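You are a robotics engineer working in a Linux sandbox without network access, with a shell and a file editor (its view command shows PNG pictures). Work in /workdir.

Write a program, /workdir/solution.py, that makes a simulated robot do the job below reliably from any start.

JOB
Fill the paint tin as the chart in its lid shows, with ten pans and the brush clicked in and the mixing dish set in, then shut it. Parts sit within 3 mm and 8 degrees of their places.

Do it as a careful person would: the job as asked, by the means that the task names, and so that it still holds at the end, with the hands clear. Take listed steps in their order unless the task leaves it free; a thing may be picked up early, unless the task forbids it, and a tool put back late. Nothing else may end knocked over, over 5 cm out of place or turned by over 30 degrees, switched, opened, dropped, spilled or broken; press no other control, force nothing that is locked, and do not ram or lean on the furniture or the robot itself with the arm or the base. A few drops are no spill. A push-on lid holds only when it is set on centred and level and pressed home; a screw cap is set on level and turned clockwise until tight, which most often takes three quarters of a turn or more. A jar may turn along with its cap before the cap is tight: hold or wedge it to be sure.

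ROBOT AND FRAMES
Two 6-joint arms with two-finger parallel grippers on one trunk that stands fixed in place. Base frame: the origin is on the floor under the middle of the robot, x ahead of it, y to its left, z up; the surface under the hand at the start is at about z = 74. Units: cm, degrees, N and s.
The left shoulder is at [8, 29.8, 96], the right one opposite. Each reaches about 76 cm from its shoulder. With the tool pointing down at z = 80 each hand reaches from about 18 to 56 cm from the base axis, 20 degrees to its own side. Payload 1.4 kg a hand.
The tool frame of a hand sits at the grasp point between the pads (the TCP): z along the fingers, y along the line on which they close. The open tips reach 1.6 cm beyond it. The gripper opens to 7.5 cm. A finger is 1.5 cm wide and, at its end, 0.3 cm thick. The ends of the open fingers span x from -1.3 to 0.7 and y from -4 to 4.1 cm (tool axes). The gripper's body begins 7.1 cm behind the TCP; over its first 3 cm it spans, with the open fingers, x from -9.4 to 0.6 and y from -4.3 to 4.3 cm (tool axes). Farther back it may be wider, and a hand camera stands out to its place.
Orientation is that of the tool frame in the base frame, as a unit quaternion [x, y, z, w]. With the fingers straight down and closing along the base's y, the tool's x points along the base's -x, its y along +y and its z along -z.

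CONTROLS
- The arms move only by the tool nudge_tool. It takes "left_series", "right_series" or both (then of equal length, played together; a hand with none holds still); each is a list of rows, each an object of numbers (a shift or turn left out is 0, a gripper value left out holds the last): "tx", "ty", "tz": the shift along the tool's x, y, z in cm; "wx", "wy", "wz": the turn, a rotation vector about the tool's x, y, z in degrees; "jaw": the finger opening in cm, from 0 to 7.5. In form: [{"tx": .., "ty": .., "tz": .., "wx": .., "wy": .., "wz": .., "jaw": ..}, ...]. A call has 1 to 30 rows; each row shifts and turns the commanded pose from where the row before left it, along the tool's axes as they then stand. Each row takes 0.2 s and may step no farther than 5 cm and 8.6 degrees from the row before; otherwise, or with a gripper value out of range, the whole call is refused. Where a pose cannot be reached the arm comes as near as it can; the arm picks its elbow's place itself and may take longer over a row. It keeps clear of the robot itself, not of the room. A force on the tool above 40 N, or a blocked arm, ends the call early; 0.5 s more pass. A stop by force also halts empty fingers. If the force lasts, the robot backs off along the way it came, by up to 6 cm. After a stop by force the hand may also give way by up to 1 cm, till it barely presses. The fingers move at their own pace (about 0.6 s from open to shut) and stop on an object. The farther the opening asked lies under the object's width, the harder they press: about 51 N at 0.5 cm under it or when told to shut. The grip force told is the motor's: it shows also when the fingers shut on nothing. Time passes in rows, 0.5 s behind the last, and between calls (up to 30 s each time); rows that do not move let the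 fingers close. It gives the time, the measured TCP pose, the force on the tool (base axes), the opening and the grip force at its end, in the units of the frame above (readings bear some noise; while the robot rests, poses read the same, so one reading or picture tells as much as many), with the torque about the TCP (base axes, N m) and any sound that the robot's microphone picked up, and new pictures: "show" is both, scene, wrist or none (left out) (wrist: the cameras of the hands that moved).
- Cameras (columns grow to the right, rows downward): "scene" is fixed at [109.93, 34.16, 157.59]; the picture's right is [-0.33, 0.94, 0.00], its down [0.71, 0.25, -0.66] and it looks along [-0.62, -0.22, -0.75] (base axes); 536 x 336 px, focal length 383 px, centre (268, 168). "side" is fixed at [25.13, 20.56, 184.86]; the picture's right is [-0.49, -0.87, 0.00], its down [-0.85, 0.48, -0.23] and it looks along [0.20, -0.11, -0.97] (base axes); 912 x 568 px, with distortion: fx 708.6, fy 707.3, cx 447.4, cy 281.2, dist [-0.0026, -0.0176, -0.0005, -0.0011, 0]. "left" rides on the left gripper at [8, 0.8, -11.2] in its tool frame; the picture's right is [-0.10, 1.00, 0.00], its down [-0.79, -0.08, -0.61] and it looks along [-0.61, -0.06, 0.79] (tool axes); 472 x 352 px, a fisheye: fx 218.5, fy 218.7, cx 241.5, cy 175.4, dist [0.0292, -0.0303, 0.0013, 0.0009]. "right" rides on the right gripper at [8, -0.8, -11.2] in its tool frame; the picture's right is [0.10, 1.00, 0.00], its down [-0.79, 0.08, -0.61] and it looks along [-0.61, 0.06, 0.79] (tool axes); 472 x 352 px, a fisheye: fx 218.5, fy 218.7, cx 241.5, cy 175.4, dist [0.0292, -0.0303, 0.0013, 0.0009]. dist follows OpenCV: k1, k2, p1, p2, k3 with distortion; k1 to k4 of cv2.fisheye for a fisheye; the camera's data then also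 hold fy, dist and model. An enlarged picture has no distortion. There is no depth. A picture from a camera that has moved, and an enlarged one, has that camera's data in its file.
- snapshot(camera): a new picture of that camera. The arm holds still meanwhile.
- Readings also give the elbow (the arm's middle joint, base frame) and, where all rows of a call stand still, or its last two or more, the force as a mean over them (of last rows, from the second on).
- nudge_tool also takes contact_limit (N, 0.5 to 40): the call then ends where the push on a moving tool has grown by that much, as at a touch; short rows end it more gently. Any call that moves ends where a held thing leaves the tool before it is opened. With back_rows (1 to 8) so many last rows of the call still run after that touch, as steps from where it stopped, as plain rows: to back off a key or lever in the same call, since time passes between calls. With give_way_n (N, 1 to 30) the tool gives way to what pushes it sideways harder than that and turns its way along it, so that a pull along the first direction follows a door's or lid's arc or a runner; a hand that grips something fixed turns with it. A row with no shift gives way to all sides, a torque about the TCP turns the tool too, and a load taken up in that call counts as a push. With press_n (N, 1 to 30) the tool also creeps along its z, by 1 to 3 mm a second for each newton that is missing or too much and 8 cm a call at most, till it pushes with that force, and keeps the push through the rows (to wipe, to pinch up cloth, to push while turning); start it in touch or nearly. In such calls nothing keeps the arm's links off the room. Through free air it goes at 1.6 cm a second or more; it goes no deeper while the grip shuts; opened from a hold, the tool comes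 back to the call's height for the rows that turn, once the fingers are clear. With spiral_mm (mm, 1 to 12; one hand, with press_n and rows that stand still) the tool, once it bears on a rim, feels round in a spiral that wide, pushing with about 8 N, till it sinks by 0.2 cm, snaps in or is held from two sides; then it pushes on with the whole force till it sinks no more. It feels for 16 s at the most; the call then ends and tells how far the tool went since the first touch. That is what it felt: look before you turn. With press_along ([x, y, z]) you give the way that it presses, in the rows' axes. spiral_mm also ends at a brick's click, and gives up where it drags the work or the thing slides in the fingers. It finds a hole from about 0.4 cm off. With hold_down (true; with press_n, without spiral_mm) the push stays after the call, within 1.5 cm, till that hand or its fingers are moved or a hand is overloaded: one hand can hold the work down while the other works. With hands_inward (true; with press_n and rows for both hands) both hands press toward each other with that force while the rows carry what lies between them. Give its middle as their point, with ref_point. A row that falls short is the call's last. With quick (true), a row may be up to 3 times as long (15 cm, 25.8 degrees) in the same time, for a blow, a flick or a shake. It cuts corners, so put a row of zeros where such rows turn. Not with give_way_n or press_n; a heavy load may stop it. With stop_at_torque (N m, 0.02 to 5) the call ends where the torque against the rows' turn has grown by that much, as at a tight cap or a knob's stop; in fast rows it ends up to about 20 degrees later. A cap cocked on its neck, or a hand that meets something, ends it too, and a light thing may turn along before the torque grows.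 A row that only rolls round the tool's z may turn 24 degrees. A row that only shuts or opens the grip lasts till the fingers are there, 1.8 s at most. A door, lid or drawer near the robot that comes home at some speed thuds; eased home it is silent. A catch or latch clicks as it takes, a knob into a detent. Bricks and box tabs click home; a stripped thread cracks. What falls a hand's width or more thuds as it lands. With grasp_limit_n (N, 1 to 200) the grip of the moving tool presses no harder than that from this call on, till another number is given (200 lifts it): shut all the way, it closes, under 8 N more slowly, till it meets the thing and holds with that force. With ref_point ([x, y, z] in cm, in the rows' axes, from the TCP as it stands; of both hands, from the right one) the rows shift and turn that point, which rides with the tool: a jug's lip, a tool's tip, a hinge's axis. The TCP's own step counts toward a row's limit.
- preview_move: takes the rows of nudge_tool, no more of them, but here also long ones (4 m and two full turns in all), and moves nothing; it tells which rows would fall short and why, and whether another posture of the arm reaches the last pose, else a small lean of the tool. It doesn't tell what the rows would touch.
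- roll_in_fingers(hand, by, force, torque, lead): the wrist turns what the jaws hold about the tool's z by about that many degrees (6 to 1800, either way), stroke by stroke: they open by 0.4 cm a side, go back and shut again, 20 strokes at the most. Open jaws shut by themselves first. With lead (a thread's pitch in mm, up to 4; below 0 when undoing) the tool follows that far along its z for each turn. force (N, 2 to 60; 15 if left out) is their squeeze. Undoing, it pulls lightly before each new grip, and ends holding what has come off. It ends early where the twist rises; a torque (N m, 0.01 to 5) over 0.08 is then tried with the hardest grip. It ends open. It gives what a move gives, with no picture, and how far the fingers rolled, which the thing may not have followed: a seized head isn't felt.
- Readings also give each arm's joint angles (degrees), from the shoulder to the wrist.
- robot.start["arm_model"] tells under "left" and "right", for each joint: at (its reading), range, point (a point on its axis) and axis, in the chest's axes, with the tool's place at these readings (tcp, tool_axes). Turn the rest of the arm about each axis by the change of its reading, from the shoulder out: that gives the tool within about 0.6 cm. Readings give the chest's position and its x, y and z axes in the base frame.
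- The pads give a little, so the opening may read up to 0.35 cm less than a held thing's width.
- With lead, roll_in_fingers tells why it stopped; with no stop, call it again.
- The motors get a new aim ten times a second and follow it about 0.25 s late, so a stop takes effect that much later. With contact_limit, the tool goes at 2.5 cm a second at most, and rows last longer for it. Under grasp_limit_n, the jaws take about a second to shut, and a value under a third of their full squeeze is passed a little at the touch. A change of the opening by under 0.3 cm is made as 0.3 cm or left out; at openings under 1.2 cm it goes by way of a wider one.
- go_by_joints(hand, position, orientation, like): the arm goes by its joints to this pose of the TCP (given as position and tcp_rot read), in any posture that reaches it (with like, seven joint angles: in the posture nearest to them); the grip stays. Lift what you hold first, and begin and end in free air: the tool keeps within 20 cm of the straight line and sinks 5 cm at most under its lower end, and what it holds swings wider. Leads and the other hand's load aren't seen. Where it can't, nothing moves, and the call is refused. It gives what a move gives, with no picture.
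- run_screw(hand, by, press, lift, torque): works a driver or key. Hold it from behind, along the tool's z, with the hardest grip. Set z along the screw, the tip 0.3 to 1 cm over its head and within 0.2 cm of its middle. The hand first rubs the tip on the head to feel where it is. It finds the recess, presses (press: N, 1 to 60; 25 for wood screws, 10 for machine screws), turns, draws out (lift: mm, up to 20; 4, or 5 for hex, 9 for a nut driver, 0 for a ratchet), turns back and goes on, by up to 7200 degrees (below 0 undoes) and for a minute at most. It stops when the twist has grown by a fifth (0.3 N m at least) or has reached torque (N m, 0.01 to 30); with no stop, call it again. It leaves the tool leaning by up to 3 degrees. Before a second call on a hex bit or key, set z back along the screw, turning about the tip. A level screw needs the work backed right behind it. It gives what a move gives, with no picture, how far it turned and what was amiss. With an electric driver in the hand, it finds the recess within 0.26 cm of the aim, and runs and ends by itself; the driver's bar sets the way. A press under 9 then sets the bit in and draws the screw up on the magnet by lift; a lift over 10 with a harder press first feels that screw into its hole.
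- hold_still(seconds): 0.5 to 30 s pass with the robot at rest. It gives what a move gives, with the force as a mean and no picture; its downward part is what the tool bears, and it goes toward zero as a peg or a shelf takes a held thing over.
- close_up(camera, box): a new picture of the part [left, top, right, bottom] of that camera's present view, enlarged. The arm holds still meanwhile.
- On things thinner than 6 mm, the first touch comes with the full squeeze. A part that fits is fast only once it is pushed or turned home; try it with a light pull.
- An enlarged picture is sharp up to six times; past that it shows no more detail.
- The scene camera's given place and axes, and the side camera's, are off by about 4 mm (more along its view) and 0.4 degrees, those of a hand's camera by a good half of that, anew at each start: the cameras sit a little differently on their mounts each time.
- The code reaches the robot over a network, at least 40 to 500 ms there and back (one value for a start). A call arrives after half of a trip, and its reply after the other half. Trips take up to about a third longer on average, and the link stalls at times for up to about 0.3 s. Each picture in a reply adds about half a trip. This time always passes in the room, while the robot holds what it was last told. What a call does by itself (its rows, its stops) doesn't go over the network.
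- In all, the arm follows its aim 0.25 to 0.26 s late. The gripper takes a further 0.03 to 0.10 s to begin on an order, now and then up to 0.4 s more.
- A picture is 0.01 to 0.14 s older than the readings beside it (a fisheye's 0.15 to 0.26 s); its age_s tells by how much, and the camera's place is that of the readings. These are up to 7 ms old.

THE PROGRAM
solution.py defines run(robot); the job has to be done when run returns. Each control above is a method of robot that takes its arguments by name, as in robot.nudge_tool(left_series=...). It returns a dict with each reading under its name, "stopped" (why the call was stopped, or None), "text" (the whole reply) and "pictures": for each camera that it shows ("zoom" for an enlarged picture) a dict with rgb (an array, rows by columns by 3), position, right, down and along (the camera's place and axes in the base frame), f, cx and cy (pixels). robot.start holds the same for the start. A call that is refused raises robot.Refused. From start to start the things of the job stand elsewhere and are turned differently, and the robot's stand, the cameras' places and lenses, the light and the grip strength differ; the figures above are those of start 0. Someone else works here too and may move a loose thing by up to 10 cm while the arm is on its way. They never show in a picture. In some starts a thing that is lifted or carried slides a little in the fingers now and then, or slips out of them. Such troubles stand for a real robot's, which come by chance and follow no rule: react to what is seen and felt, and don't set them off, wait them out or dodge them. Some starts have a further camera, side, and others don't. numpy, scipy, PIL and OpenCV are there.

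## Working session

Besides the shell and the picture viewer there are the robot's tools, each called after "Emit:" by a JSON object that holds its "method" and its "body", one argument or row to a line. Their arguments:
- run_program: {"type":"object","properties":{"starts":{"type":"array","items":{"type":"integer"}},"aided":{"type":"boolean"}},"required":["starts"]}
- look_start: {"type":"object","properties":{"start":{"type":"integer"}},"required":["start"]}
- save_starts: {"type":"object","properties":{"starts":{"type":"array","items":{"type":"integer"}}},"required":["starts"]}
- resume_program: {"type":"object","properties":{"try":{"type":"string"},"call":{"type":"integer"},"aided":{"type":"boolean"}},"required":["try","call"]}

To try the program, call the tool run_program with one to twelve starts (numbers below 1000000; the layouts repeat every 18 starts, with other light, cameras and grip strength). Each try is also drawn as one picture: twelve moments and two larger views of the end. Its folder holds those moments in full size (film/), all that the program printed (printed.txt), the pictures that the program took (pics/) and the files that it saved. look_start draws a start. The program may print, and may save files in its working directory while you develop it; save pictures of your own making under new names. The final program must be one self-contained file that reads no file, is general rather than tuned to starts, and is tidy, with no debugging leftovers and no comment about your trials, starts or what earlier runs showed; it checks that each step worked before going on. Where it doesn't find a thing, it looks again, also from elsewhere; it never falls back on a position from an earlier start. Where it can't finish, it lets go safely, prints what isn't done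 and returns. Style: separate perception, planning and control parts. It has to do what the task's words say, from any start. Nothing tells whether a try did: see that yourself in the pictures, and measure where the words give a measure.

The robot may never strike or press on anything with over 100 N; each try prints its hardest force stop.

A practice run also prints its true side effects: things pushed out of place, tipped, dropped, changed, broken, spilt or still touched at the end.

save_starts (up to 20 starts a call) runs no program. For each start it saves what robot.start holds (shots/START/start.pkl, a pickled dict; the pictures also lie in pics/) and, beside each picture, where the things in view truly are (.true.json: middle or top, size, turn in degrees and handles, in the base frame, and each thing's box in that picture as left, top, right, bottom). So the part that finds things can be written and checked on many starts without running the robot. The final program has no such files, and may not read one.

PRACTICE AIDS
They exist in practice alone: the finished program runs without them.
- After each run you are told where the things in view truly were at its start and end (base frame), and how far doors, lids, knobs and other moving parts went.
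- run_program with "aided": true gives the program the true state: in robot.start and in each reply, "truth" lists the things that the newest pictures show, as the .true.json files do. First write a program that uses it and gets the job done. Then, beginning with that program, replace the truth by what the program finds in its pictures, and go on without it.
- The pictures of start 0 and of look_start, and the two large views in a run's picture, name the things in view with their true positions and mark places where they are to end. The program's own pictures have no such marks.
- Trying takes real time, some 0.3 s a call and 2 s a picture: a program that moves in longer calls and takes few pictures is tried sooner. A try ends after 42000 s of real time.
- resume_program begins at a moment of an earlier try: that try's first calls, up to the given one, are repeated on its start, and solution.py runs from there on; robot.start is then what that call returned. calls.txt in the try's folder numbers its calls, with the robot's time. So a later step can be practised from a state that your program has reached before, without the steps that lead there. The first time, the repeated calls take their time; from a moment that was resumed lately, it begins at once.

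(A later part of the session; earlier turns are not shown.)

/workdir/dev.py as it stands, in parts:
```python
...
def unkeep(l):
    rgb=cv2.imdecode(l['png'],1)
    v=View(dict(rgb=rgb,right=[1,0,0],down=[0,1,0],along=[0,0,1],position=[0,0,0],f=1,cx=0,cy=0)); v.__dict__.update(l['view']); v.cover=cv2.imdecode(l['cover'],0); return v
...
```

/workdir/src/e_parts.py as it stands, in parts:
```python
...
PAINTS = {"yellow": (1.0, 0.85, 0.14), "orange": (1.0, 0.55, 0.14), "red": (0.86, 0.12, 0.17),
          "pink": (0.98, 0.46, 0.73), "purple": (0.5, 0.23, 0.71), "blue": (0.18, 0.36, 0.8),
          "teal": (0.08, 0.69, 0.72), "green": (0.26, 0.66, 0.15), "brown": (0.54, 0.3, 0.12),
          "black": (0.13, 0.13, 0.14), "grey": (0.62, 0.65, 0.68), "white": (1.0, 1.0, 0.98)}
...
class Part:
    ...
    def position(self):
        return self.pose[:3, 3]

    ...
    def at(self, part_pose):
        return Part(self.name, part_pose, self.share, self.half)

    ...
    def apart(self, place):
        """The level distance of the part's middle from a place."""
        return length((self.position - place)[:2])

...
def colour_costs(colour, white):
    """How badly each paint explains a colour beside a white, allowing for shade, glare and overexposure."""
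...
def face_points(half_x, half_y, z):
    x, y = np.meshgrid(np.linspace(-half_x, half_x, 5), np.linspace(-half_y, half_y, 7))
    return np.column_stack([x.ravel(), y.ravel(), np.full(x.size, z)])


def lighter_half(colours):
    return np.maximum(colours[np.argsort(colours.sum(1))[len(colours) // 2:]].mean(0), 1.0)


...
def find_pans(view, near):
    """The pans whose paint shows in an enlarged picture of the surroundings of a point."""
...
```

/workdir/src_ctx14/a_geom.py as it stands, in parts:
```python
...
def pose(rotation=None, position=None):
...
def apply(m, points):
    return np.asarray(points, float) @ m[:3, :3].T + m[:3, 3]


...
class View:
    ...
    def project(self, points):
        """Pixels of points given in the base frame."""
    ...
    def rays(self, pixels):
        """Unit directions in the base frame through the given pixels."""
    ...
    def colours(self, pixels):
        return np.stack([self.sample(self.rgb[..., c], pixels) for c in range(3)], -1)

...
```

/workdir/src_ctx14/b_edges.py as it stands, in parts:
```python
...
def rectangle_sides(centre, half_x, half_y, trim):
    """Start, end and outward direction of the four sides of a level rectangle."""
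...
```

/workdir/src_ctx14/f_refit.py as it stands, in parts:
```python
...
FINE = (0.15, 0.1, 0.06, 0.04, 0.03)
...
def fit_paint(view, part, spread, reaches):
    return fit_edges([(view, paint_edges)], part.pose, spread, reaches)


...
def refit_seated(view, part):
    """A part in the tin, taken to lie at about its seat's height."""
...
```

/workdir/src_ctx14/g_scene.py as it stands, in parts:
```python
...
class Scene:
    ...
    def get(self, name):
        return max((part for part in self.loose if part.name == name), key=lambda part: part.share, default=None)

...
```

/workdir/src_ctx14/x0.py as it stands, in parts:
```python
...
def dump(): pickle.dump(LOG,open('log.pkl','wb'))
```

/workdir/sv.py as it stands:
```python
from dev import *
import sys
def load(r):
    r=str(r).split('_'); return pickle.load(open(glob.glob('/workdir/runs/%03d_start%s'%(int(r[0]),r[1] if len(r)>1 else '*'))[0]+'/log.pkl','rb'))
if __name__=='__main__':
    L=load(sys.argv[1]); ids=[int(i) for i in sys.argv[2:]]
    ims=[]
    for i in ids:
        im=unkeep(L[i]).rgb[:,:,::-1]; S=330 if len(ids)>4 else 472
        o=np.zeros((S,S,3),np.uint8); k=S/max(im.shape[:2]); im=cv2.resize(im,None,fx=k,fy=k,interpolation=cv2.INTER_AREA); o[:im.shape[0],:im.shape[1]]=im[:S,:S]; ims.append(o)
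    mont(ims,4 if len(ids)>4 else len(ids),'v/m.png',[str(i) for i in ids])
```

```bash
cd /workdir; cat > t82.py <<'E'
from sv import *
L=load('54_55')
for i in (614,616,618):
    v=unkeep(L[i]); 
    near=v.position+v.pose[:3,2]*(v.position[2]-75.6)/-v.pose[2,2]
    for p in find_pans(v,near):
        if p.apart(near)<1.2:
            paint = np.median(v.colours(v.project(apply(p.pose, face_points(0.55, 1.1, 0.47)))), 0)
            rim = np.concatenate([np.linspace(a, b, 8) for a, b, _ in rectangle_sides([0, 0, 0.5], 0.9, 1.45, 0.2)])
            white = lighter_half(v.colours(v.project(apply(p.pose, rim))))
            f=fit_paint(v,p,[.5,.5,.02,2,8,4],FINE)
            print(i,p.name,p.share,paint,white,dict(zip(PAINTS,colour_costs(paint,white).round(1))),f.share,f.count, refit_seated(v,p.at(p.pose)), p.pose[2,2])
E
python3 t82.py; cat src/b_edges.py
```

```text
# =============================================================================
# Perception: fitting the edges of a known shape to pictures
# =============================================================================

SPILL_SPREAD = 0.5


class Edges:
    """Points along a model's edges, each with its tangent and the way to its whiter side."""

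    def __init__(self, rows=None):
        self.rows = np.zeros((0, 10)) if rows is None else rows

    def add(self, start, end, whiter, count, weight=1.0):
        start, end = np.asarray(start, float), np.asarray(end, float)
        rows = np.empty((count, 10))
        rows[:, :3] = start + np.outer((np.arange(count) + 0.5) / count, end - start)
        rows[:, 3:6], rows[:, 6:9], rows[:, 9] = unit(end - start), whiter, weight
        self.rows = np.vstack([self.rows, rows])

    def placed(self, m):
        rows = self.rows.copy()
        rows[:, :3] = apply(m, rows[:, :3])
        rows[:, 3:6] = rows[:, 3:6] @ m[:3, :3].T
        rows[:, 6:9] = rows[:, 6:9] @ m[:3, :3].T
        return Edges(rows)

    def only(self, keep):
        return Edges(self.rows[keep])

    def __add__(self, other):
        return Edges(np.vstack([self.rows, other.rows]))

    @property
    def points(self):
        return self.rows[:, :3]

    @property
    def middle(self):
        return self.points.sum(0) / max(len(self.rows), 1)


def rectangle_sides(centre, half_x, half_y, trim):
    """Start, end and outward direction of the four sides of a level rectangle."""
    centre = np.asarray(centre, float)
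    for sign in (-1, 1):
        out = np.array([sign, 0.0, 0.0])
        run = np.array([0.0, half_y - trim, 0.0])
        yield centre + out * half_x - run, centre + out * half_x + run, out
        out = np.array([0.0, sign, 0.0])
        run = np.array([half_x - trim, 0.0, 0.0])
        yield centre + out * half_y - run, centre + out * half_y + run, out


def search_edges(view, pixels, normals, reach):
    """Along each normal, the offset and contrast of the best step up in whiteness."""
    offsets = np.arange(-reach - 3, reach + 3.01, 0.5)
    spots = pixels[:, None] + normals[:, None] * offsets[:, None]
    side = np.column_stack([-normals[:, 1], normals[:, 0]])[:, None]
    profile = sum(view.sample(view.whiteness, spots + side * k) for k in (-1, 0, 1)) / 3
    slope = ndimage.gaussian_filter1d(profile, 1.3, axis=1, order=1, mode="nearest")
    peak = np.zeros(slope.shape, bool)
    peak[:, 6:-6] = (slope[:, 6:-6] >= slope[:, 5:-7]) & (slope[:, 6:-6] > slope[:, 7:-5])
    score = np.where(peak, slope * np.exp(-0.5 * (offsets / reach) ** 2), -1.0)
    rows, best = np.arange(len(pixels)), np.clip(score.argmax(1), 6, len(offsets) - 7)
    a, b, c = (slope[rows, best + k] for k in (-1, 0, 1))
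    fine = np.clip(0.5 * (a - c) / np.minimum(a - 2 * b + c, -1e-6), -1, 1)
    dark, light = (255 * profile[rows, best + k] ** (1 / GAMMA) for k in (-3, 3))
    contrast = np.where(score[rows, best] > 0, (light - dark) / (light + dark + 30), 0.0)
    return offsets[best] + 0.5 * fine, contrast


def match_edges(view, edges, reach):
    """Which edge points are in sight, where the picture has them, their normals and weights."""
    pixels = view.project(edges.points)
    tangents = unit(view.project(edges.points + 0.01 * edges.rows[:, 3:6]) - pixels)
    normals = np.column_stack([-tangents[:, 1], tangents[:, 0]])
    whiter = view.project(edges.points + 0.01 * edges.rows[:, 6:9]) - pixels
    normals *= np.where(np.sum(normals * whiter, 1) < 0, -1.0, 1.0)[:, None]
    seen = view.shows(pixels, 4) & ~view.covered(pixels) & (edges.rows[:, 9] > 0)
    if not seen.any():
        return seen, np.zeros((0, 2)), np.zeros((0, 2)), np.zeros(0)
    offsets, contrast = search_edges(view, pixels[seen], normals[seen], reach)
    weights = np.clip((contrast - 0.04) / 0.1, 0, 1) * edges.rows[seen, 9]
    return seen, pixels[seen] + normals[seen] * offsets[:, None], normals[seen], weights


class Fit:
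    """The outcome of fit_edges: count edge points agree with the picture, strays do not."""

    def __init__(self, model_pose, extra, agree):
        self.pose, self.extra = model_pose, extra
        self.count, self.strays = int(np.sum(agree)), int(np.sum(~agree))
        self.share = self.count / max(len(agree), 1)


def fit_edges(sights, guess, spread, reaches, extra=()):
    """Refine a model's pose, and its further parameters, on its edges in pictures.

    sights pairs each view with a function of (eye, extra) that gives the Edges seen from eye, in
    the model's frame. spread holds how far shift, turn and extra may stray from the guess;
    reaches the search widths, in cm. The pixels by which overexposed white spills over are fitted too.
    """
    spread, extra = np.r_[spread, SPILL_SPREAD], np.asarray(extra, float)
    x = np.zeros(len(spread))
    for reach in reaches:
        current = moved(guess, x)
        matches = []
        for view, model in sights:
            eye = apply(inverse(current), view.position)
            edges = model(eye, extra + x[6:-1])
            width = np.clip(reach * view.scale_at(apply(current, edges.middle)), 1.5, 60.0)
            seen, spots, normals, weights = match_edges(view, edges.placed(current), width)
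            points = edges.points[seen]
            drifts = [model(eye, extra + x[6:-1] + 0.01 * e).points[seen] - points
                      for e in np.eye(len(extra))]
            drifts = np.reshape(drifts, (len(extra), len(points), 3)) / 0.01
            matches.append((view, points, drifts, spots, normals, weights, width))
        base = x[6:-1].copy()
        burnt = np.concatenate([m[0].burnt(m[3] + 2.5 * m[4]) for m in matches])

        def misses(x):
            m = moved(guess, x)
            return -x[-1] * burnt + np.concatenate([
                np.sum((view.project(apply(m, points + np.tensordot(x[6:-1] - base, drifts, 1)))
                        - spots) * normals, 1)
                for view, points, drifts, spots, normals, _, _ in matches])

        weights = np.concatenate([m[5] for m in matches])
        widths = np.concatenate([np.full(len(m[5]), m[6]) for m in matches])
        miss = misses(x)
        jacobian = np.column_stack([(misses(x + 1e-3 * e) - miss) / 1e-3 for e in np.eye(len(x))])
        step = np.zeros(len(x))
        for softness in (0.6, 0.4, 0.3, 0.3):
            noise = softness * widths
            w = weights / (1 + ((miss + jacobian @ step) / noise) ** 2) ** 2 / noise ** 2
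            normal = jacobian.T @ (jacobian * w[:, None]) + np.diag(spread ** -2)
            step = -np.linalg.solve(normal, jacobian.T @ (w * miss) + x / spread ** 2)
        x = x + step
    agree = (np.abs(misses(x)) < np.maximum(0.9, 0.4 * widths)) & (weights > 0.1)
    return Fit(moved(guess, x), extra + x[6:-1], agree)
```

```bash
cd /workdir; sed -i 's/if p.apart(near)<1.2:/if 1:/' t82.py; python3 t82.py | cut -c1-420; grep -n "class View" -A75 src/a_geom.py
```

```text
614 orange 0.9142617318398695 [254.396 223.092 126.878] [254.343 254.472 252.962] {'yellow': np.float64(3.5), 'orange': np.float64(2.9), 'red': np.float64(24.6), 'pink': np.float64(39.9), 'purple': np.float64(57.1), 'blue': np.float64(69.5), 'teal': np.float64(60.9), 'green': np.float64(36.3), 'brown': np.float64(15.9), 'black': np.float64(42.1), 'grey': np.float64(45.4), 'white': np.float64(36.1)} 1.0 60 <dev.Part o
616 orange 0.7071292464934097 [253.145 164.779 120.304] [254.043 254.245 251.761] {'yellow': np.float64(12.9), 'orange': np.float64(3.3), 'red': np.float64(7.8), 'pink': np.float64(24.7), 'purple': np.float64(51.7), 'blue': np.float64(65.6), 'teal': np.float64(65.1), 'green': np.float64(47.4), 'brown': np.float64(7.2), 'black': np.float64(43.0), 'grey': np.float64(47.4), 'white': np.float64(39.8)} 1.0 60 <dev.Part ob
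618 yellow 0.9148716882481108 [254.258 220.194 105.531] [254.471 254.567 254.113] {'yellow': np.float64(2.8), 'orange': np.float64(2.8), 'red': np.float64(33.3), 'pink': np.float64(53.9), 'purple': np.float64(73.4), 'blue': np.float64(87.0), 'teal': np.float64(76.9), 'green': np.float64(47.4), 'brown': np.float64(21.1), 'black': np.float64(56.6), 'grey': np.float64(60.5), 'white': np.float64(50.8)} 0.9333333333333333
618 orange 0.8499840292631824 [254.175 153.876  94.285] [254.391 254.551 254.004] {'yellow': np.float64(14.4), 'orange': np.float64(2.3), 'red': np.float64(11.4), 'pink': np.float64(36.7), 'purple': np.float64(70.8), 'blue': np.float64(85.7), 'teal': np.float64(84.6), 'green': np.float64(64.2), 'brown': np.float64(8.6), 'black': np.float64(59.9), 'grey': np.float64(65.6), 'white': np.float64(57.8)} 1.0 60 <dev.Part o
105:class View:
106-    """A hand camera's picture, whole (a fisheye's) or enlarged, together with its place and lens."""
107-
108-    def __init__(self, picture):
109-        self.rgb = np.asarray(picture["rgb"])
110-        axes = np.column_stack([picture["right"], picture["down"], picture["along"]])
111-        u, _, vt = np.linalg.svd(axes)
112-        self.pose = pose(u @ vt, picture["position"])
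113-        self.focal = np.array([picture["f"], picture.get("fy", picture["f"])], float)
114-        self.centre = np.array([picture["cx"], picture["cy"]], float) - 0.5
115-        self.fisheye = picture.get("model") == "fisheye"
116-        self.dist = np.asarray(picture["dist"], float) if self.fisheye else None
117-        self.size = np.array(self.rgb.shape[1::-1])
118-        self.whiteness = (self.rgb.min(axis=2).astype(np.float32) / 255) ** GAMMA
119-        self.cover = np.zeros(self.rgb.shape[:2], np.uint8)
120-
121-    @property
122-    def position(self):
123-        return self.pose[:3, 3]
124-
125-    def project(self, points):
126-        """Pixels of points given in the base frame."""
127-        p = (np.asarray(points, float) - self.pose[:3, 3]) @ self.pose[:3, :3]
128-        if self.fisheye:
129-            r = np.maximum(np.hypot(p[..., 0], p[..., 1]), 1e-9)
130-            theta = np.arctan2(r, p[..., 2])
131-            t2, k = np.minimum(theta, 1.35) ** 2, self.dist
132-            bent = theta * (1 + t2 * (k[0] + t2 * (k[1] + t2 * (k[2] + t2 * k[3]))))
133-            flat = p[..., :2] * (bent / r)[..., None]
134-        else:
135-            flat = p[..., :2] / np.maximum(p[..., 2:], 1e-3)
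136-        return flat * self.focal + self.centre
137-
138-    def rays(self, pixels):
139-        """Unit directions in the base frame through the given pixels."""
140-        pixels = np.asarray(pixels, float)
141-        flat = ((pixels - self.centre) / self.focal).reshape(-1, 2)
142-        if self.fisheye:
143-            bent = np.maximum(np.linalg.norm(flat, axis=1), 1e-9)
144-            theta, k = bent.copy(), self.dist
145-            for _ in range(8):
146-                t2 = np.minimum(theta, 1.35) ** 2
147-                theta = bent / (1 + t2 * (k[0] + t2 * (k[1] + t2 * (k[2] + t2 * k[3]))))
148-            local = np.column_stack([flat * (np.sin(theta) / bent)[:, None], np.cos(theta)])
149-        else:
150-            local = unit(np.column_stack([flat, np.ones(len(flat))]))
151-        return (local @ self.pose[:3, :3].T).reshape(pixels.shape[:-1] + (3,))
152-
153-    def scale_at(self, point):
154-        """Pixels per cm round a point."""
155-        ray = unit(point - self.position)
156-        across = unit(np.cross(ray, self.pose[:3, 1]))
157-        pixels = self.project(point + 0.01 * np.array([0 * ray, across, np.cross(ray, across)]))
158-        return float(np.sqrt(abs(np.linalg.det(pixels[1:] - pixels[0]))) / 0.01)
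159-
160-    def in_channel(self, image):
161-        """The same view, with another measure (0 to 1) in place of whiteness."""
162-        other = copy.copy(self)
163-        other.whiteness = np.clip(image, 0, 1).astype(np.float32)
164-        return other
165-
166-    def uncovered(self):
167-        """The same view, with nothing marked as hidden."""
168-        other = copy.copy(self)
169-        other.cover = np.zeros_like(self.cover)
170-        return other
171-
172-    def onto_plane(self, pixels, plane):
173-        """Where the rays through the pixels meet the xy plane of a pose."""
174-        rays = self.rays(pixels)
175-        normal = plane[:3, 2]
176-        reach = (plane[:3, 3] - self.position) @ normal / (rays @ normal)
177-        return self.position + rays * reach[..., None]
178-
179-    def shows(self, pixels, margin=2.0):
180-        inside = np.all((pixels >= margin) & (pixels <= self.size - 1 - margin), axis=-1)
```

```bash
cd /workdir; cat > t83.py <<'E'
from sv import *
import os
out=[]
for d in sorted(glob.glob('runs/054_start*')+glob.glob('runs/051_start*')):
    if not os.path.exists(d+'/log.pkl'): continue
    L=pickle.load(open(d+'/log.pkl','rb')); n=0
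    for i,l in enumerate(L[:700]):
        tags=[x.split() for x in l.get('notes',[])]
        kind=[t for t in tags if t[0] in('hover','spot','take','held','seated')]
        if not kind: continue
        v=unkeep(l)
        if v.fisheye: continue
        r=v.rays(np.array([v.size/2.]))[0]
        near=v.position+r*((75.4-v.position[2])/r[2] if kind[0][0]!='held' else 14.5)
        try: ps=find_pans(v,near)
        except Exception as e: continue
        for p in ps:
            if kind[0][0] in('take','held','seated') and p.apart(near)>1.2: continue
            paint = np.median(v.colours(v.project(apply(p.pose, face_points(0.55, 1.1, 0.47)))), 0)
            rim = np.concatenate([np.linspace(a, b, 8) for a, b, _ in rectangle_sides([0, 0, 0.5], 0.9, 1.45, 0.2)])
            white = lighter_half(v.colours(v.project(apply(p.pose, rim))))
            out.append(dict(run=d[5:],i=i,kind=kind[0][0],note=' '.join(kind[0][:2]),name=p.name,share=p.share,pos=p.position,off=p.apart(near),paint=paint,white=white,eye=v.position,ground=np.median(v.rgb.reshape(-1,3),0)))
    pickle.dump(out,open('col2.pkl','wb')); print(d,len(out),flush=True)
E
(nohup python3 t83.py > t83.log 2>&1 &); python3 build.py src/x2.py
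```

```text
(no output)
```

Emit:
{"method": "run_program", "body": {
  "starts": [63,64,65,67,72,73,74,76,77,78,79,80],
  "aided": true
}}

```text
start 63: the program ran to its end; ended at 1083 s after 734 calls; force stops 0; side effects: none; picture: runs/055_start63/film.png
truly, at the start (base frame, cm): paint tin middle [52.9, 8.9, 75.4], turned 91.0 degrees; mixing dish middle [39.7, 35.2, 75.3], turned 6.0 degrees; yellow paint pan middle [64.1, 15.9, 75.3], turned -16.0 degrees; orange paint pan middle [60.0, -9.3, 75.3], turned 17.0 degrees; red paint pan middle [51.3, 40.2, 75.3], turned -154.0 degrees; pink paint pan middle [42.1, -5.8, 75.3], turned 121.0 degrees; purple paint pan middle [53.2, 45.4, 75.3], turned 10.0 degrees; blue paint pan middle [42.6, -20.1, 75.3], turned -93.0 degrees; teal paint pan middle [59.7, -28.4, 75.3], turned 67.0 degrees; green paint pan middle [58.3, 20.8, 75.3], turned 96.0 degrees; brown paint pan middle [62.5, -22.9, 75.3], turned 54.0 degrees; black paint pan middle [66.3, 32.8, 75.3], turned -140.0 degrees; pocket brush middle [62.7, 41.8, 75.8], turned -89.0 degrees; paint tin lid middle [41.1, 8.7, 75.4], turned to 180.0 degrees (shut 0.0, open 180.0); white paint pan middle [48.3, -23.4, 75.3], turned -90.0 degrees; grey paint pan middle [54.8, 29.8, 75.3], turned -79.0 degrees
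truly, at the end (base frame, cm): paint tin middle [51.2, 7.0, 75.4], turned 35.0 degrees; mixing dish middle [55.9, 10.4, 75.7], turned -144.0 degrees; yellow paint pan middle [44.1, 5.3, 75.7], turned -145.0 degrees; orange paint pan middle [45.9, 6.5, 75.7], turned 35.0 degrees; red paint pan middle [47.7, 7.8, 75.7], turned 36.0 degrees; pink paint pan middle [49.5, 9.1, 75.7], turned 35.0 degrees; purple paint pan middle [51.3, 10.3, 75.7], turned -145.0 degrees; blue paint pan middle [47.2, 0.9, 75.7], turned 35.0 degrees; teal paint pan middle [49.0, 2.1, 75.7], turned 36.0 degrees; green paint pan middle [50.8, 3.4, 75.7], turned 35.0 degrees; brown paint pan middle [52.6, 4.7, 75.7], turned 35.0 degrees; black paint pan middle [54.4, 5.9, 75.7], turned 36.0 degrees; pocket brush middle [49.2, 5.5, 75.8], turned 35.0 degrees; white paint pan middle [48.3, -23.4, 75.3], turned -90.0 degrees; grey paint pan middle [54.8, 29.8, 75.3], turned -79.0 degrees; brush rest middle [62.7, 42.7, 75.4], turned -89.0 degrees
truly, parts that move: paint tin lid turns from 0 (shut) to 180 (open) degrees: 180 at the start, -0 to 180 on the way, -0 at the end
The tin is filled and shut.

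start 64: the program ran to its end; ended at 1235 s after 751 calls; force stops 0; side effects: none; picture: runs/055_start64/film.png
truly, at the start (base frame, cm): paint tin middle [43.0, 14.1, 75.6], turned 91.0 degrees; mixing dish middle [42.7, 27.3, 75.3], turned 112.0 degrees; yellow paint pan middle [41.9, 37.0, 75.3], turned 39.0 degrees; orange paint pan middle [56.4, 5.0, 75.3], turned 127.0 degrees; red paint pan middle [57.2, 13.5, 75.3], turned 86.0 degrees; pink paint pan middle [43.2, -3.4, 75.3], turned -117.0 degrees; purple paint pan middle [54.9, 20.0, 75.3], turned 60.0 degrees; blue paint pan middle [46.6, 1.0, 75.3], turned -57.0 degrees; teal paint pan middle [60.6, -19.3, 75.3], turned -125.0 degrees; green paint pan middle [58.6, 49.8, 75.3], turned 67.0 degrees; brown paint pan middle [58.6, -3.4, 75.3], turned -46.0 degrees; black paint pan middle [45.2, 42.4, 75.3], turned -55.0 degrees; pocket brush middle [64.2, 45.2, 75.8], turned -90.0 degrees; paint tin lid middle [31.3, 13.8, 74.7], turned to 180.0 degrees (shut 0.0, open 180.0); white paint pan middle [48.6, -19.8, 75.3], turned -91.0 degrees; grey paint pan middle [56.1, 33.3, 75.3], turned -80.0 degrees
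truly, at the end (base frame, cm): paint tin middle [41.9, 11.7, 75.4], turned 65.0 degrees; mixing dish middle [44.4, 17.0, 75.7], turned 65.0 degrees; yellow paint pan middle [36.6, 6.7, 75.7], turned -115.0 degrees; orange paint pan middle [37.5, 8.7, 75.7], turned 65.0 degrees; red paint pan middle [38.5, 10.7, 75.7], turned -115.0 degrees; purple paint pan middle [40.3, 14.7, 75.7], turned 65.0 degrees; teal paint pan middle [42.4, 6.4, 75.7], turned -115.0 degrees; green paint pan middle [43.3, 8.4, 75.7], turned -115.0 degrees; brown paint pan middle [44.3, 10.4, 75.7], turned -115.0 degrees; black paint pan middle [45.2, 12.4, 75.7], turned 65.0 degrees; pocket brush middle [40.9, 9.4, 75.8], turned 65.0 degrees; grey paint pan middle [56.1, 33.3, 75.3], turned -80.0 degrees; white paint pan middle [48.6, -19.8, 75.3], turned -91.0 degrees; paint tin lid middle [41.9, 11.7, 76.8], turned to -0.0 degrees (shut 0.0, open 180.0)
truly, parts that move: paint tin lid turns from 0 (shut) to 180 (open) degrees: 180 at the start, -0 to 180 on the way, -0 at the end
The tin is filled and shut.

start 65: the program ran to its end; ended at 1202 s after 803 calls; force stops 0; side effects: none; picture: runs/055_start65/film.png
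truly, at the start (base frame, cm): paint tin middle [39.3, -6.7, 75.3], turned -5.0 degrees; mixing dish middle [55.2, 42.6, 75.3], turned -125.0 degrees; yellow paint pan middle [68.2, 17.0, 75.3], turned -134.0 degrees; orange paint pan middle [63.9, -5.1, 75.3], turned 70.0 degrees; red paint pan middle [51.0, 34.1, 75.3], turned 153.0 degrees; pink paint pan middle [42.2, -22.9, 75.3], turned -98.0 degrees; purple paint pan middle [55.2, 5.3, 75.3], turned -78.0 degrees; blue paint pan middle [50.7, -34.7, 75.3], turned 169.0 degrees; teal paint pan middle [62.6, -28.5, 75.3], turned -4.0 degrees; green paint pan middle [40.5, 26.7, 75.1], turned 29.0 degrees; brown paint pan middle [60.6, -37.5, 75.3], turned 65.0 degrees; black paint pan middle [64.0, 7.6, 75.3], turned -80.0 degrees; pocket brush middle [64.2, 35.2, 75.8], turned -90.0 degrees; paint tin lid middle [40.3, 5.1, 75.4], turned to 180.0 degrees (shut 0.0, open 180.0); white paint pan middle [48.6, -29.8, 75.3], turned -91.0 degrees; grey paint pan middle [56.1, 23.3, 75.3], turned -80.0 degrees
truly, at the end (base frame, cm): paint tin middle [37.8, -11.7, 75.2], turned 0.0 degrees; mixing dish middle [43.5, -11.7, 75.9], turned 179.0 degrees; yellow paint pan middle [31.0, -9.0, 75.0], turned 179.0 degrees; orange paint pan middle [33.2, -9.0, 75.2], turned 179.0 degrees; red paint pan middle [35.4, -9.0, 75.3], turned 180.0 degrees; pink paint pan middle [37.6, -9.0, 75.5], turned 0.0 degrees; purple paint pan middle [39.8, -9.1, 75.6], turned -1.0 degrees; blue paint pan middle [31.0, -14.4, 75.0], turned 179.0 degrees; teal paint pan middle [33.2, -14.4, 75.2], turned 0.0 degrees; green paint pan middle [35.4, -14.4, 75.3], turned 0.0 degrees; brown paint pan middle [37.6, -14.4, 75.5], turned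 0.0 degrees; black paint pan middle [39.8, -14.5, 75.6], turned 180.0 degrees; pocket brush middle [35.3, -11.7, 75.5], turned -1.0 degrees; white paint pan middle [48.6, -29.8, 75.3], turned -91.0 degrees; paint tin lid middle [37.7, -11.7, 76.5], turned to -0.0 degrees (shut 0.0, open 180.0)
truly, parts that move: paint tin lid turns from 0 (shut) to 180 (open) degrees: 180 at the start, -0 to 180 on the way, -0 at the end
The tin is filled and shut.

start 67: the program ran to its end; ended at 1297 s after 843 calls; force stops 0; side effects: none; picture: runs/055_start67/film.png
truly, at the start (base frame, cm): paint tin middle [47.7, 9.2, 75.4], turned 93.0 degrees; mixing dish middle [66.7, 27.6, 75.3], turned 25.0 degrees; yellow paint pan middle [40.3, 34.4, 75.1], turned -100.0 degrees; orange paint pan middle [61.5, -9.9, 75.3], turned 103.0 degrees; red paint pan middle [54.2, 46.8, 75.3], turned 59.0 degrees; pink paint pan middle [42.4, -25.3, 75.3], turned -165.0 degrees; purple paint pan middle [49.7, 33.7, 75.3], turned -18.0 degrees; blue paint pan middle [41.2, -13.8, 75.3], turned -56.0 degrees; teal paint pan middle [65.9, 2.4, 75.3], turned -179.0 degrees; green paint pan middle [57.3, 39.2, 75.3], turned -39.0 degrees; brown paint pan middle [64.1, -17.1, 75.3], turned -167.0 degrees; black paint pan middle [49.0, 43.6, 75.3], turned 3.0 degrees; pocket brush middle [64.1, 40.9, 75.8], turned -91.0 degrees; white paint pan middle [47.7, -23.9, 75.3], turned -92.0 degrees
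truly, at the end (base frame, cm): paint tin middle [49.0, 10.2, 75.4], turned 142.0 degrees; mixing dish middle [44.5, 13.8, 75.7], turned -38.0 degrees; yellow paint pan middle [52.7, 3.9, 75.7], turned -39.0 degrees; orange paint pan middle [51.0, 5.3, 75.7], turned 142.0 degrees; red paint pan middle [49.3, 6.6, 75.7], turned -38.0 degrees; pink paint pan middle [47.5, 8.0, 75.7], turned 142.0 degrees; purple paint pan middle [45.8, 9.4, 75.7], turned -38.0 degrees; blue paint pan middle [56.1, 8.1, 75.7], turned -38.0 degrees; teal paint pan middle [54.3, 9.5, 75.7], turned 142.0 degrees; green paint pan middle [52.6, 10.9, 75.7], turned -38.0 degrees; brown paint pan middle [50.9, 12.2, 75.7], turned 142.0 degrees; black paint pan middle [49.1, 13.6, 75.7], turned -38.0 degrees; pocket brush middle [51.0, 8.7, 75.8], turned 141.0 degrees; white paint pan middle [47.7, -23.9, 75.3], turned -92.0 degrees; grey paint pan middle [55.8, 29.1, 75.3], turned -80.0 degrees
truly, parts that move: paint tin lid turns from 0 (shut) to 180 (open) degrees: 180 at the start, -0 to 180 on the way, -0 at the end
The tin is filled and shut.

start 72: the program ran to its end; ended at 1056 s after 716 calls; force stops 0; side effects: none; picture: runs/055_start72/film.png
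truly, at the start (base frame, cm): paint tin middle [43.9, 14.4, 75.4], turned 58.0 degrees; mixing dish middle [66.7, 15.8, 75.3], turned 33.0 degrees; yellow paint pan middle [64.1, 32.8, 75.3], turned -132.0 degrees; orange paint pan middle [58.9, -4.4, 75.3], turned -87.0 degrees; red paint pan middle [46.6, 38.3, 75.3], turned 85.0 degrees; pink paint pan middle [42.0, -15.2, 75.3], turned -122.0 degrees; purple paint pan middle [51.5, 34.2, 75.3], turned 50.0 degrees; blue paint pan middle [49.7, -8.4, 75.3], turned 43.0 degrees; teal paint pan middle [53.6, -26.2, 75.3], turned 0.0 degrees; green paint pan middle [69.0, 25.7, 75.3], turned -161.0 degrees; brown paint pan middle [66.6, 1.7, 75.3], turned -122.0 degrees; black paint pan middle [50.1, 48.4, 75.3], turned 55.0 degrees; pocket brush middle [64.2, 45.2, 75.8], turned -90.0 degrees; paint tin lid middle [33.9, 20.7, 75.4], turned to 180.0 degrees (shut 0.0, open 180.0); white paint pan middle [48.6, -19.8, 75.3], turned -91.0 degrees; grey paint pan middle [56.1, 33.3, 75.3], turned -80.0 degrees
truly, at the end (base frame, cm): paint tin middle [43.7, 14.8, 75.4], turned 57.0 degrees; mixing dish middle [46.8, 19.7, 75.7], turned -123.0 degrees; yellow paint pan middle [37.7, 10.5, 75.7], turned -123.0 degrees; orange paint pan middle [38.9, 12.4, 75.7], turned -123.0 degrees; red paint pan middle [40.1, 14.2, 75.7], turned -123.0 degrees; pink paint pan middle [41.3, 16.1, 75.7], turned -123.0 degrees; purple paint pan middle [42.5, 17.9, 75.7], turned 57.0 degrees; blue paint pan middle [42.2, 7.6, 75.7], turned 56.0 degrees; teal paint pan middle [43.4, 9.4, 75.7], turned 57.0 degrees; green paint pan middle [44.6, 11.3, 75.7], turned -123.0 degrees; brown paint pan middle [45.8, 13.1, 75.7], turned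 -123.0 degrees; black paint pan middle [47.0, 15.0, 75.7], turned 57.0 degrees; pocket brush middle [42.3, 12.7, 75.8], turned 57.0 degrees; grey paint pan middle [56.1, 33.3, 75.3], turned -80.0 degrees; paint tin lid middle [43.7, 14.8, 76.8], turned to -0.0 degrees (shut 0.0, open 180.0); white paint pan middle [48.6, -19.8, 75.3], turned -91.0 degrees
truly, parts that move: paint tin lid turns from 0 (shut) to 180 (open) degrees: 180 at the start, -0 to 180 on the way, -0 at the end
The tin is filled and shut.

start 73: the program ran to its end; ended at 1753 s after 1163 calls; force stops 0; side effects: none; picture: runs/055_start73/film.png
truly, at the start (base frame, cm): paint tin middle [31.2, 26.7, 75.4], turned 45.0 degrees; mixing dish middle [15.8, 64.7, 75.3], turned 59.0 degrees; yellow paint pan middle [32.7, 53.4, 75.3], turned 112.0 degrees; orange paint pan middle [52.2, 25.1, 75.3], turned 36.0 degrees; red paint pan middle [11.3, 45.8, 75.3], turned -145.0 degrees; pink paint pan middle [51.5, 6.3, 75.3], turned 147.0 degrees; purple paint pan middle [14.6, 55.9, 75.3], turned 131.0 degrees; blue paint pan middle [44.2, 12.3, 75.3], turned 122.0 degrees; teal paint pan middle [66.6, 26.4, 75.3], turned 21.0 degrees; green paint pan middle [12.2, 51.9, 75.3], turned -122.0 degrees; brown paint pan middle [54.6, 38.2, 75.3], turned -179.0 degrees; black paint pan middle [19.6, 55.9, 75.3], turned 144.0 degrees; pocket brush middle [25.2, 64.5, 75.8], turned -46.0 degrees; brush rest middle [24.6, 65.1, 75.4], turned -46.0 degrees; grey paint pan middle [27.7, 50.3, 75.3], turned -35.0 degrees; paint tin lid middle [22.9, 35.0, 75.4], turned to 180.0 degrees (shut 0.0, open 180.0)
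truly, at the end (base frame, cm): paint tin middle [34.8, 23.2, 75.4], turned 48.0 degrees; mixing dish middle [38.7, 27.6, 75.7], turned -132.0 degrees; yellow paint pan middle [28.3, 20.0, 75.7], turned 48.0 degrees; orange paint pan middle [29.7, 21.6, 75.7], turned 48.0 degrees; red paint pan middle [31.2, 23.2, 75.7], turned 48.0 degrees; pink paint pan middle [32.7, 24.9, 75.7], turned -132.0 degrees; purple paint pan middle [34.1, 26.5, 75.7], turned 48.0 degrees; blue paint pan middle [32.3, 16.4, 75.7], turned -132.0 degrees; teal paint pan middle [33.7, 18.0, 75.7], turned 47.0 degrees; green paint pan middle [35.2, 19.6, 75.7], turned -132.0 degrees; brown paint pan middle [36.7, 21.3, 75.7], turned -132.0 degrees; black paint pan middle [38.2, 22.9, 75.7], turned -132.0 degrees; pocket brush middle [33.1, 21.4, 75.8], turned 49.0 degrees; grey paint pan middle [27.7, 50.3, 75.3], turned -35.0 degrees; brush rest middle [24.7, 65.2, 75.4], turned -46.0 degrees; paint tin lid middle [34.8, 23.2, 76.8], turned to -0.0 degrees (shut 0.0, open 180.0)
truly, parts that move: paint tin lid turns from 0 (shut) to 180 (open) degrees: 180 at the start, -0 to 180 on the way, -0 at the end
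The tin is filled and shut.

start 74: the program ran to its end; ended at 1170 s after 677 calls; force stops 0; side effects: none; picture: runs/055_start74/film.png
truly, at the start (base frame, cm): paint tin middle [44.2, 6.5, 75.4], turned 2.0 degrees; mixing dish middle [56.0, 47.8, 75.3], turned -77.0 degrees; yellow paint pan middle [54.5, 38.7, 75.3], turned 72.0 degrees; orange paint pan middle [60.4, -17.0, 75.3], turned -104.0 degrees; red paint pan middle [62.7, 24.0, 75.3], turned 17.0 degrees; pink paint pan middle [35.4, -10.7, 74.5], turned 15.0 degrees; purple paint pan middle [39.6, 38.0, 74.9], turned -145.0 degrees; blue paint pan middle [46.2, -30.2, 75.3], turned 160.0 degrees; teal paint pan middle [57.3, -9.6, 75.3], turned -15.0 degrees; green paint pan middle [68.7, 11.0, 75.3], turned -16.0 degrees; brown paint pan middle [53.5, -34.0, 75.3], turned 166.0 degrees; black paint pan middle [47.3, 42.9, 75.3], turned -113.0 degrees; pocket brush middle [64.2, 40.2, 75.8], turned -90.0 degrees; paint tin lid middle [43.8, 18.3, 75.4], turned to 180.0 degrees (shut 0.0, open 180.0); white paint pan middle [48.6, -24.8, 75.3], turned -91.0 degrees; grey paint pan middle [56.1, 28.3, 75.3], turned -80.0 degrees
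truly, at the end (base frame, cm): paint tin middle [44.1, 6.6, 75.4], turned 2.0 degrees; mixing dish middle [49.9, 6.8, 75.7], turned -179.0 degrees; yellow paint pan middle [37.3, 9.1, 75.7], turned 2.0 degrees; orange paint pan middle [39.5, 9.2, 75.7], turned -178.0 degrees; red paint pan middle [41.7, 9.2, 75.7], turned 2.0 degrees; pink paint pan middle [43.9, 9.3, 75.7], turned -178.0 degrees; purple paint pan middle [46.1, 9.4, 75.7], turned -178.0 degrees; blue paint pan middle [37.4, 3.7, 75.7], turned -179.0 degrees; teal paint pan middle [39.6, 3.8, 75.7], turned 2.0 degrees; green paint pan middle [41.8, 3.8, 75.7], turned 1.0 degrees; brown paint pan middle [44.0, 3.9, 75.7], turned -178.0 degrees; black paint pan middle [46.2, 4.0, 75.7], turned -178.0 degrees; pocket brush middle [41.6, 6.5, 75.8], turned 2.0 degrees; white paint pan middle [48.6, -24.8, 75.3], turned -91.0 degrees; grey paint pan middle [56.1, 28.3, 75.3], turned -79.0 degrees
truly, parts that move: paint tin lid turns from 0 (shut) to 180 (open) degrees: 180 at the start, -0 to 180 on the way, -0 at the end
The tin is filled and shut.

start 76: the program ran to its end; ended at 1765 s after 1236 calls; force stops 0; side effects: none; picture: runs/055_start76/film.png
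truly, at the start (base frame, cm): paint tin middle [51.7, 12.9, 75.4], turned -170.0 degrees; mixing dish middle [62.6, 27.9, 75.3], turned -6.0 degrees; yellow paint pan middle [52.7, 43.0, 75.3], turned -101.0 degrees; orange paint pan middle [56.0, -31.4, 75.3], turned -120.0 degrees; red paint pan middle [66.7, 17.4, 75.3], turned 180.0 degrees; pink paint pan middle [43.0, -8.6, 75.3], turned -30.0 degrees; purple paint pan middle [42.7, 41.7, 75.3], turned 143.0 degrees; blue paint pan middle [39.7, -14.1, 75.3], turned -53.0 degrees; teal paint pan middle [66.0, -13.3, 75.3], turned 157.0 degrees; green paint pan middle [46.9, 44.3, 75.3], turned 10.0 degrees; brown paint pan middle [57.3, -8.0, 75.3], turned -87.0 degrees; black paint pan middle [59.7, 50.1, 75.3], turned -30.0 degrees; pocket brush middle [63.1, 42.1, 75.8], turned -90.0 degrees; grey paint pan middle [54.9, 30.2, 75.3], turned -80.0 degrees; white paint pan middle [47.1, -22.8, 75.3], turned -92.0 degrees; brush rest middle [63.1, 42.9, 75.4], turned -90.0 degrees
truly, at the end (base frame, cm): paint tin middle [52.6, 12.3, 75.4], turned -169.0 degrees; mixing dish middle [46.8, 11.3, 75.7], turned 11.0 degrees; yellow paint pan middle [59.7, 10.9, 75.7], turned -169.0 degrees; red paint pan middle [55.4, 10.1, 75.7], turned -170.0 degrees; pink paint pan middle [53.3, 9.7, 75.7], turned 10.0 degrees; purple paint pan middle [51.1, 9.3, 75.7], turned -169.0 degrees; blue paint pan middle [58.8, 16.2, 75.7], turned 10.0 degrees; green paint pan middle [54.4, 15.4, 75.7], turned 11.0 degrees; black paint pan middle [50.1, 14.6, 75.7], turned 11.0 degrees; pocket brush middle [55.0, 12.8, 75.8], turned -170.0 degrees; white paint pan middle [47.1, -22.8, 75.3], turned -92.0 degrees; grey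 paint pan middle [55.0, 30.2, 75.3], turned -80.0 degrees
truly, parts that move: paint tin lid turns from 0 (shut) to 180 (open) degrees: 180 at the start, -0 to 180 on the way, -0 at the end
The tin is filled and shut.

start 77: the program ran to its end; ended at 1189 s after 797 calls; force stops 0; side effects: none; picture: runs/055_start77/film.png
truly, at the start (base frame, cm): paint tin middle [39.6, 10.4, 75.4], turned -171.0 degrees; mixing dish middle [56.0, 48.1, 75.3], turned 96.0 degrees; yellow paint pan middle [58.2, 42.7, 75.3], turned 145.0 degrees; orange paint pan middle [60.0, -0.2, 75.3], turned 130.0 degrees; red paint pan middle [55.8, 32.6, 75.3], turned -98.0 degrees; pink paint pan middle [47.7, -31.9, 75.3], turned 121.0 degrees; purple paint pan middle [48.4, 42.5, 75.3], turned -23.0 degrees; blue paint pan middle [41.2, -11.1, 75.3], turned 148.0 degrees; teal paint pan middle [61.7, -7.8, 75.3], turned -93.0 degrees; green paint pan middle [47.6, 34.2, 75.3], turned -1.0 degrees; brown paint pan middle [56.9, -23.1, 75.3], turned -47.0 degrees; black paint pan middle [42.2, 38.3, 75.3], turned 57.0 degrees; pocket brush middle [63.7, 39.8, 75.8], turned -91.0 degrees; white paint pan middle [46.5, -24.7, 75.3], turned -93.0 degrees; grey paint pan middle [55.3, 28.1, 75.3], turned -81.0 degrees; paint tin lid middle [41.5, -1.2, 75.4], turned to 180.0 degrees (shut 0.0, open 180.0)
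truly, at the end (base frame, cm): paint tin middle [43.0, 9.9, 75.4], turned 159.0 degrees; mixing dish middle [37.6, 11.9, 75.7], turned -21.0 degrees; yellow paint pan middle [48.4, 5.0, 75.7], turned 160.0 degrees; orange paint pan middle [46.4, 5.8, 75.7], turned 159.0 degrees; red paint pan middle [44.3, 6.6, 75.7], turned 160.0 degrees; pink paint pan middle [42.3, 7.3, 75.7], turned 159.0 degrees; purple paint pan middle [40.2, 8.1, 75.7], turned -19.0 degrees; blue paint pan middle [50.3, 10.1, 75.7], turned 159.0 degrees; teal paint pan middle [48.3, 10.9, 75.7], turned -21.0 degrees; green paint pan middle [46.2, 11.6, 75.7], turned -20.0 degrees; brown paint pan middle [44.2, 12.4, 75.7], turned -21.0 degrees; black paint pan middle [42.1, 13.2, 75.7], turned -20.0 degrees; pocket brush middle [45.4, 9.1, 75.8], turned 160.0 degrees; white paint pan middle [46.5, -24.7, 75.3], turned -93.0 degrees; grey paint pan middle [55.3, 28.1, 75.3], turned -81.0 degrees
truly, parts that move: paint tin lid turns from 0 (shut) to 180 (open) degrees: 180 at the start, -0 to 180 on the way, -0 at the end
The tin is filled and shut.

start 78: the program ran to its end; ended at 1006 s after 600 calls; force stops 0; side effects: none; picture: runs/055_start78/film.png
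truly, at the start (base frame, cm): paint tin middle [41.7, 12.4, 75.4], turned 14.0 degrees; mixing dish middle [48.9, 41.6, 75.3], turned 166.0 degrees; yellow paint pan middle [54.5, 19.4, 75.3], turned 2.0 degrees; orange paint pan middle [65.3, -13.6, 75.3], turned 83.0 degrees; red paint pan middle [41.2, 37.5, 75.3], turned -143.0 degrees; pink paint pan middle [40.3, -11.6, 75.0], turned 88.0 degrees; purple paint pan middle [58.5, 45.0, 75.3], turned 22.0 degrees; blue paint pan middle [45.1, -16.8, 75.3], turned 72.0 degrees; teal paint pan middle [61.0, -4.9, 75.3], turned -119.0 degrees; green paint pan middle [58.8, 21.8, 75.3], turned 62.0 degrees; brown paint pan middle [61.0, -30.0, 75.3], turned -21.0 degrees; black paint pan middle [58.0, 32.9, 75.3], turned -164.0 degrees; pocket brush middle [64.2, 40.2, 75.8], turned -90.0 degrees; paint tin lid middle [38.9, 23.9, 75.4], turned to 180.0 degrees (shut 0.0, open 180.0); grey paint pan middle [56.1, 28.3, 75.3], turned -80.0 degrees; grey work mat middle [56.0, 5.0, 74.4], turned -90.0 degrees
truly, at the end (base frame, cm): paint tin middle [41.7, 12.4, 75.4], turned 13.0 degrees; mixing dish middle [47.3, 13.7, 75.7], turned 13.0 degrees; yellow paint pan middle [34.5, 13.5, 75.7], turned 13.0 degrees; orange paint pan middle [36.6, 14.0, 75.7], turned 13.0 degrees; red paint pan middle [38.8, 14.5, 75.7], turned -167.0 degrees; pink paint pan middle [40.9, 15.0, 75.7], turned -168.0 degrees; purple paint pan middle [43.1, 15.5, 75.7], turned 13.0 degrees; blue paint pan middle [35.7, 8.3, 75.7], turned 13.0 degrees; teal paint pan middle [37.8, 8.8, 75.7], turned -167.0 degrees; green paint pan middle [40.0, 9.3, 75.7], turned -167.0 degrees; brown paint pan middle [42.1, 9.8, 75.7], turned 13.0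 degrees; black paint pan middle [44.3, 10.2, 75.7], turned -167.0 degrees; pocket brush middle [39.3, 11.9, 75.8], turned 13.0 degrees; white paint pan middle [48.6, -24.8, 75.3], turned -91.0 degrees; grey paint pan middle [56.1, 28.3, 75.3], turned -80.0 degrees; paint tin lid middle [41.7, 12.4, 76.8], turned to -0.0 degrees (shut 0.0, open 180.0)
truly, parts that move: paint tin lid turns from 0 (shut) to 180 (open) degrees: 180 at the start, -0 to 180 on the way, -0 at the end
The tin is filled and shut.

start 79: the program ran to its end; ended at 921 s after 699 calls; force stops 1, the hardest at 57 N; side effects: none; picture: runs/055_start79/film.png
truly, at the start (base frame, cm): paint tin middle [44.6, 6.8, 75.4], turned 87.0 degrees; mixing dish middle [47.6, 36.9, 75.3], turned 76.0 degrees; yellow paint pan middle [55.2, 45.5, 75.3], turned 109.0 degrees; orange paint pan middle [56.2, 6.8, 75.3], turned 87.0 degrees; red paint pan middle [68.0, 29.8, 75.3], turned 138.0 degrees; pink paint pan middle [47.1, -16.5, 75.3], turned 165.0 degrees; purple paint pan middle [61.2, 13.1, 75.3], turned -87.0 degrees; blue paint pan middle [43.6, -9.8, 75.3], turned -171.0 degrees; teal paint pan middle [55.1, -10.5, 75.3], turned -89.0 degrees; green paint pan middle [55.0, 22.4, 75.3], turned -168.0 degrees; brown paint pan middle [58.3, -6.4, 75.3], turned 35.0 degrees; black paint pan middle [40.2, 39.1, 74.9], turned 6.0 degrees; pocket brush middle [64.2, 40.2, 75.8], turned -90.0 degrees; paint tin lid middle [32.8, 7.4, 75.4], turned to 180.0 degrees (shut 0.0, open 180.0); white paint pan middle [48.6, -24.8, 75.3], turned -91.0 degrees; grey paint pan middle [56.1, 28.3, 75.3], turned -80.0 degrees
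truly, at the end (base frame, cm): paint tin middle [46.4, 8.5, 75.4], turned 64.0 degrees; mixing dish middle [49.0, 13.7, 75.7], turned 64.0 degrees; yellow paint pan middle [41.0, 3.6, 75.7], turned -116.0 degrees; orange paint pan middle [42.0, 5.5, 75.8], turned 64.0 degrees; red paint pan middle [43.0, 7.6, 75.7], turned 63.0 degrees; pink paint pan middle [43.9, 9.5, 75.7], turned -116.0 degrees; purple paint pan middle [44.9, 11.5, 75.7], turned -116.0 degrees; blue paint pan middle [45.8, 1.2, 75.7], turned -116.0 degrees; teal paint pan middle [46.8, 3.2, 75.7], turned -116.0 degrees; green paint pan middle [47.8, 5.2, 75.7], turned 64.0 degrees; brown paint pan middle [48.8, 7.1, 75.7], turned 63.0 degrees; black paint pan middle [49.8, 9.1, 75.7], turned -116.0 degrees; pocket brush middle [45.3, 6.3, 75.8], turned 64.0 degrees; white paint pan middle [48.6, -24.8, 75.3], turned -91.0 degrees; grey paint pan middle [56.1, 28.3, 75.3], turned -80.0 degrees
truly, parts that move: paint tin lid turns from 0 (shut) to 180 (open) degrees: 180 at the start, -0 to 180 on the way, -0 at the end
The tin is filled and shut.

start 80: the program ran to its end; ended at 1876 s after 1272 calls; force stops 4, the hardest at 40 N; side effects: none; picture: runs/055_start80/film.png
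truly, at the start (base frame, cm): paint tin middle [47.2, 9.3, 75.6], turned 94.0 degrees; mixing dish middle [71.5, 24.3, 75.3], turned 48.0 degrees; yellow paint pan middle [54.5, 23.8, 75.3], turned 27.0 degrees; orange paint pan middle [71.5, -10.5, 75.3], turned 134.0 degrees; red paint pan middle [56.8, 37.0, 75.3], turned 145.0 degrees; pink paint pan middle [48.1, -15.5, 75.3], turned 79.0 degrees; purple paint pan middle [51.6, 39.5, 75.3], turned 9.0 degrees; blue paint pan middle [49.4, -25.8, 75.3], turned 110.0 degrees; teal paint pan middle [58.1, -23.7, 75.3], turned -142.0 degrees; green paint pan middle [44.8, 35.9, 74.9], turned 164.0 degrees; brown paint pan middle [65.1, -26.2, 75.3], turned -118.0 degrees; black paint pan middle [64.1, 33.3, 75.3], turned -163.0 degrees; pocket brush middle [69.2, 35.2, 75.8], turned -90.0 degrees; white paint pan middle [53.6, -29.8, 75.3], turned -91.0 degrees; paint tin lid middle [35.5, 8.5, 74.7], turned to 178.7 degrees (shut 0.0, open 180.0); grey paint pan middle [61.1, 23.3, 75.3], turned -80.0 degrees
truly, at the end (base frame, cm): paint tin middle [48.5, 2.5, 75.4], turned 44.0 degrees; mixing dish middle [52.6, 6.5, 75.7], turned -136.0 degrees; yellow paint pan middle [41.7, -0.2, 75.7], turned -136.0 degrees; orange paint pan middle [43.3, 1.3, 75.7], turned -136.0 degrees; red paint pan middle [44.9, 2.8, 75.7], turned 45.0 degrees; pink paint pan middle [46.5, 4.3, 75.7], turned 44.0 degrees; purple paint pan middle [48.1, 5.9, 75.7], turned -136.0 degrees; blue paint pan middle [45.5, -4.1, 75.7], turned 44.0 degrees; teal paint pan middle [47.1, -2.6, 75.7], turned -137.0 degrees; green paint pan middle [48.6, -1.1, 75.7], turned 44.0 degrees; brown paint pan middle [50.2, 0.4, 75.7], turned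 -136.0 degrees; black paint pan middle [51.8, 2.0, 75.7], turned 44.0 degrees; pocket brush middle [46.8, 0.9, 75.9], turned 44.0 degrees; white paint pan middle [53.6, -29.8, 75.3], turned -91.0 degrees
truly, parts that move: paint tin lid turns from 0 (shut) to 180 (open) degrees: 178.7 at the start, -0 to 180 on the way, -0 at the end
The tin is filled and shut.
```

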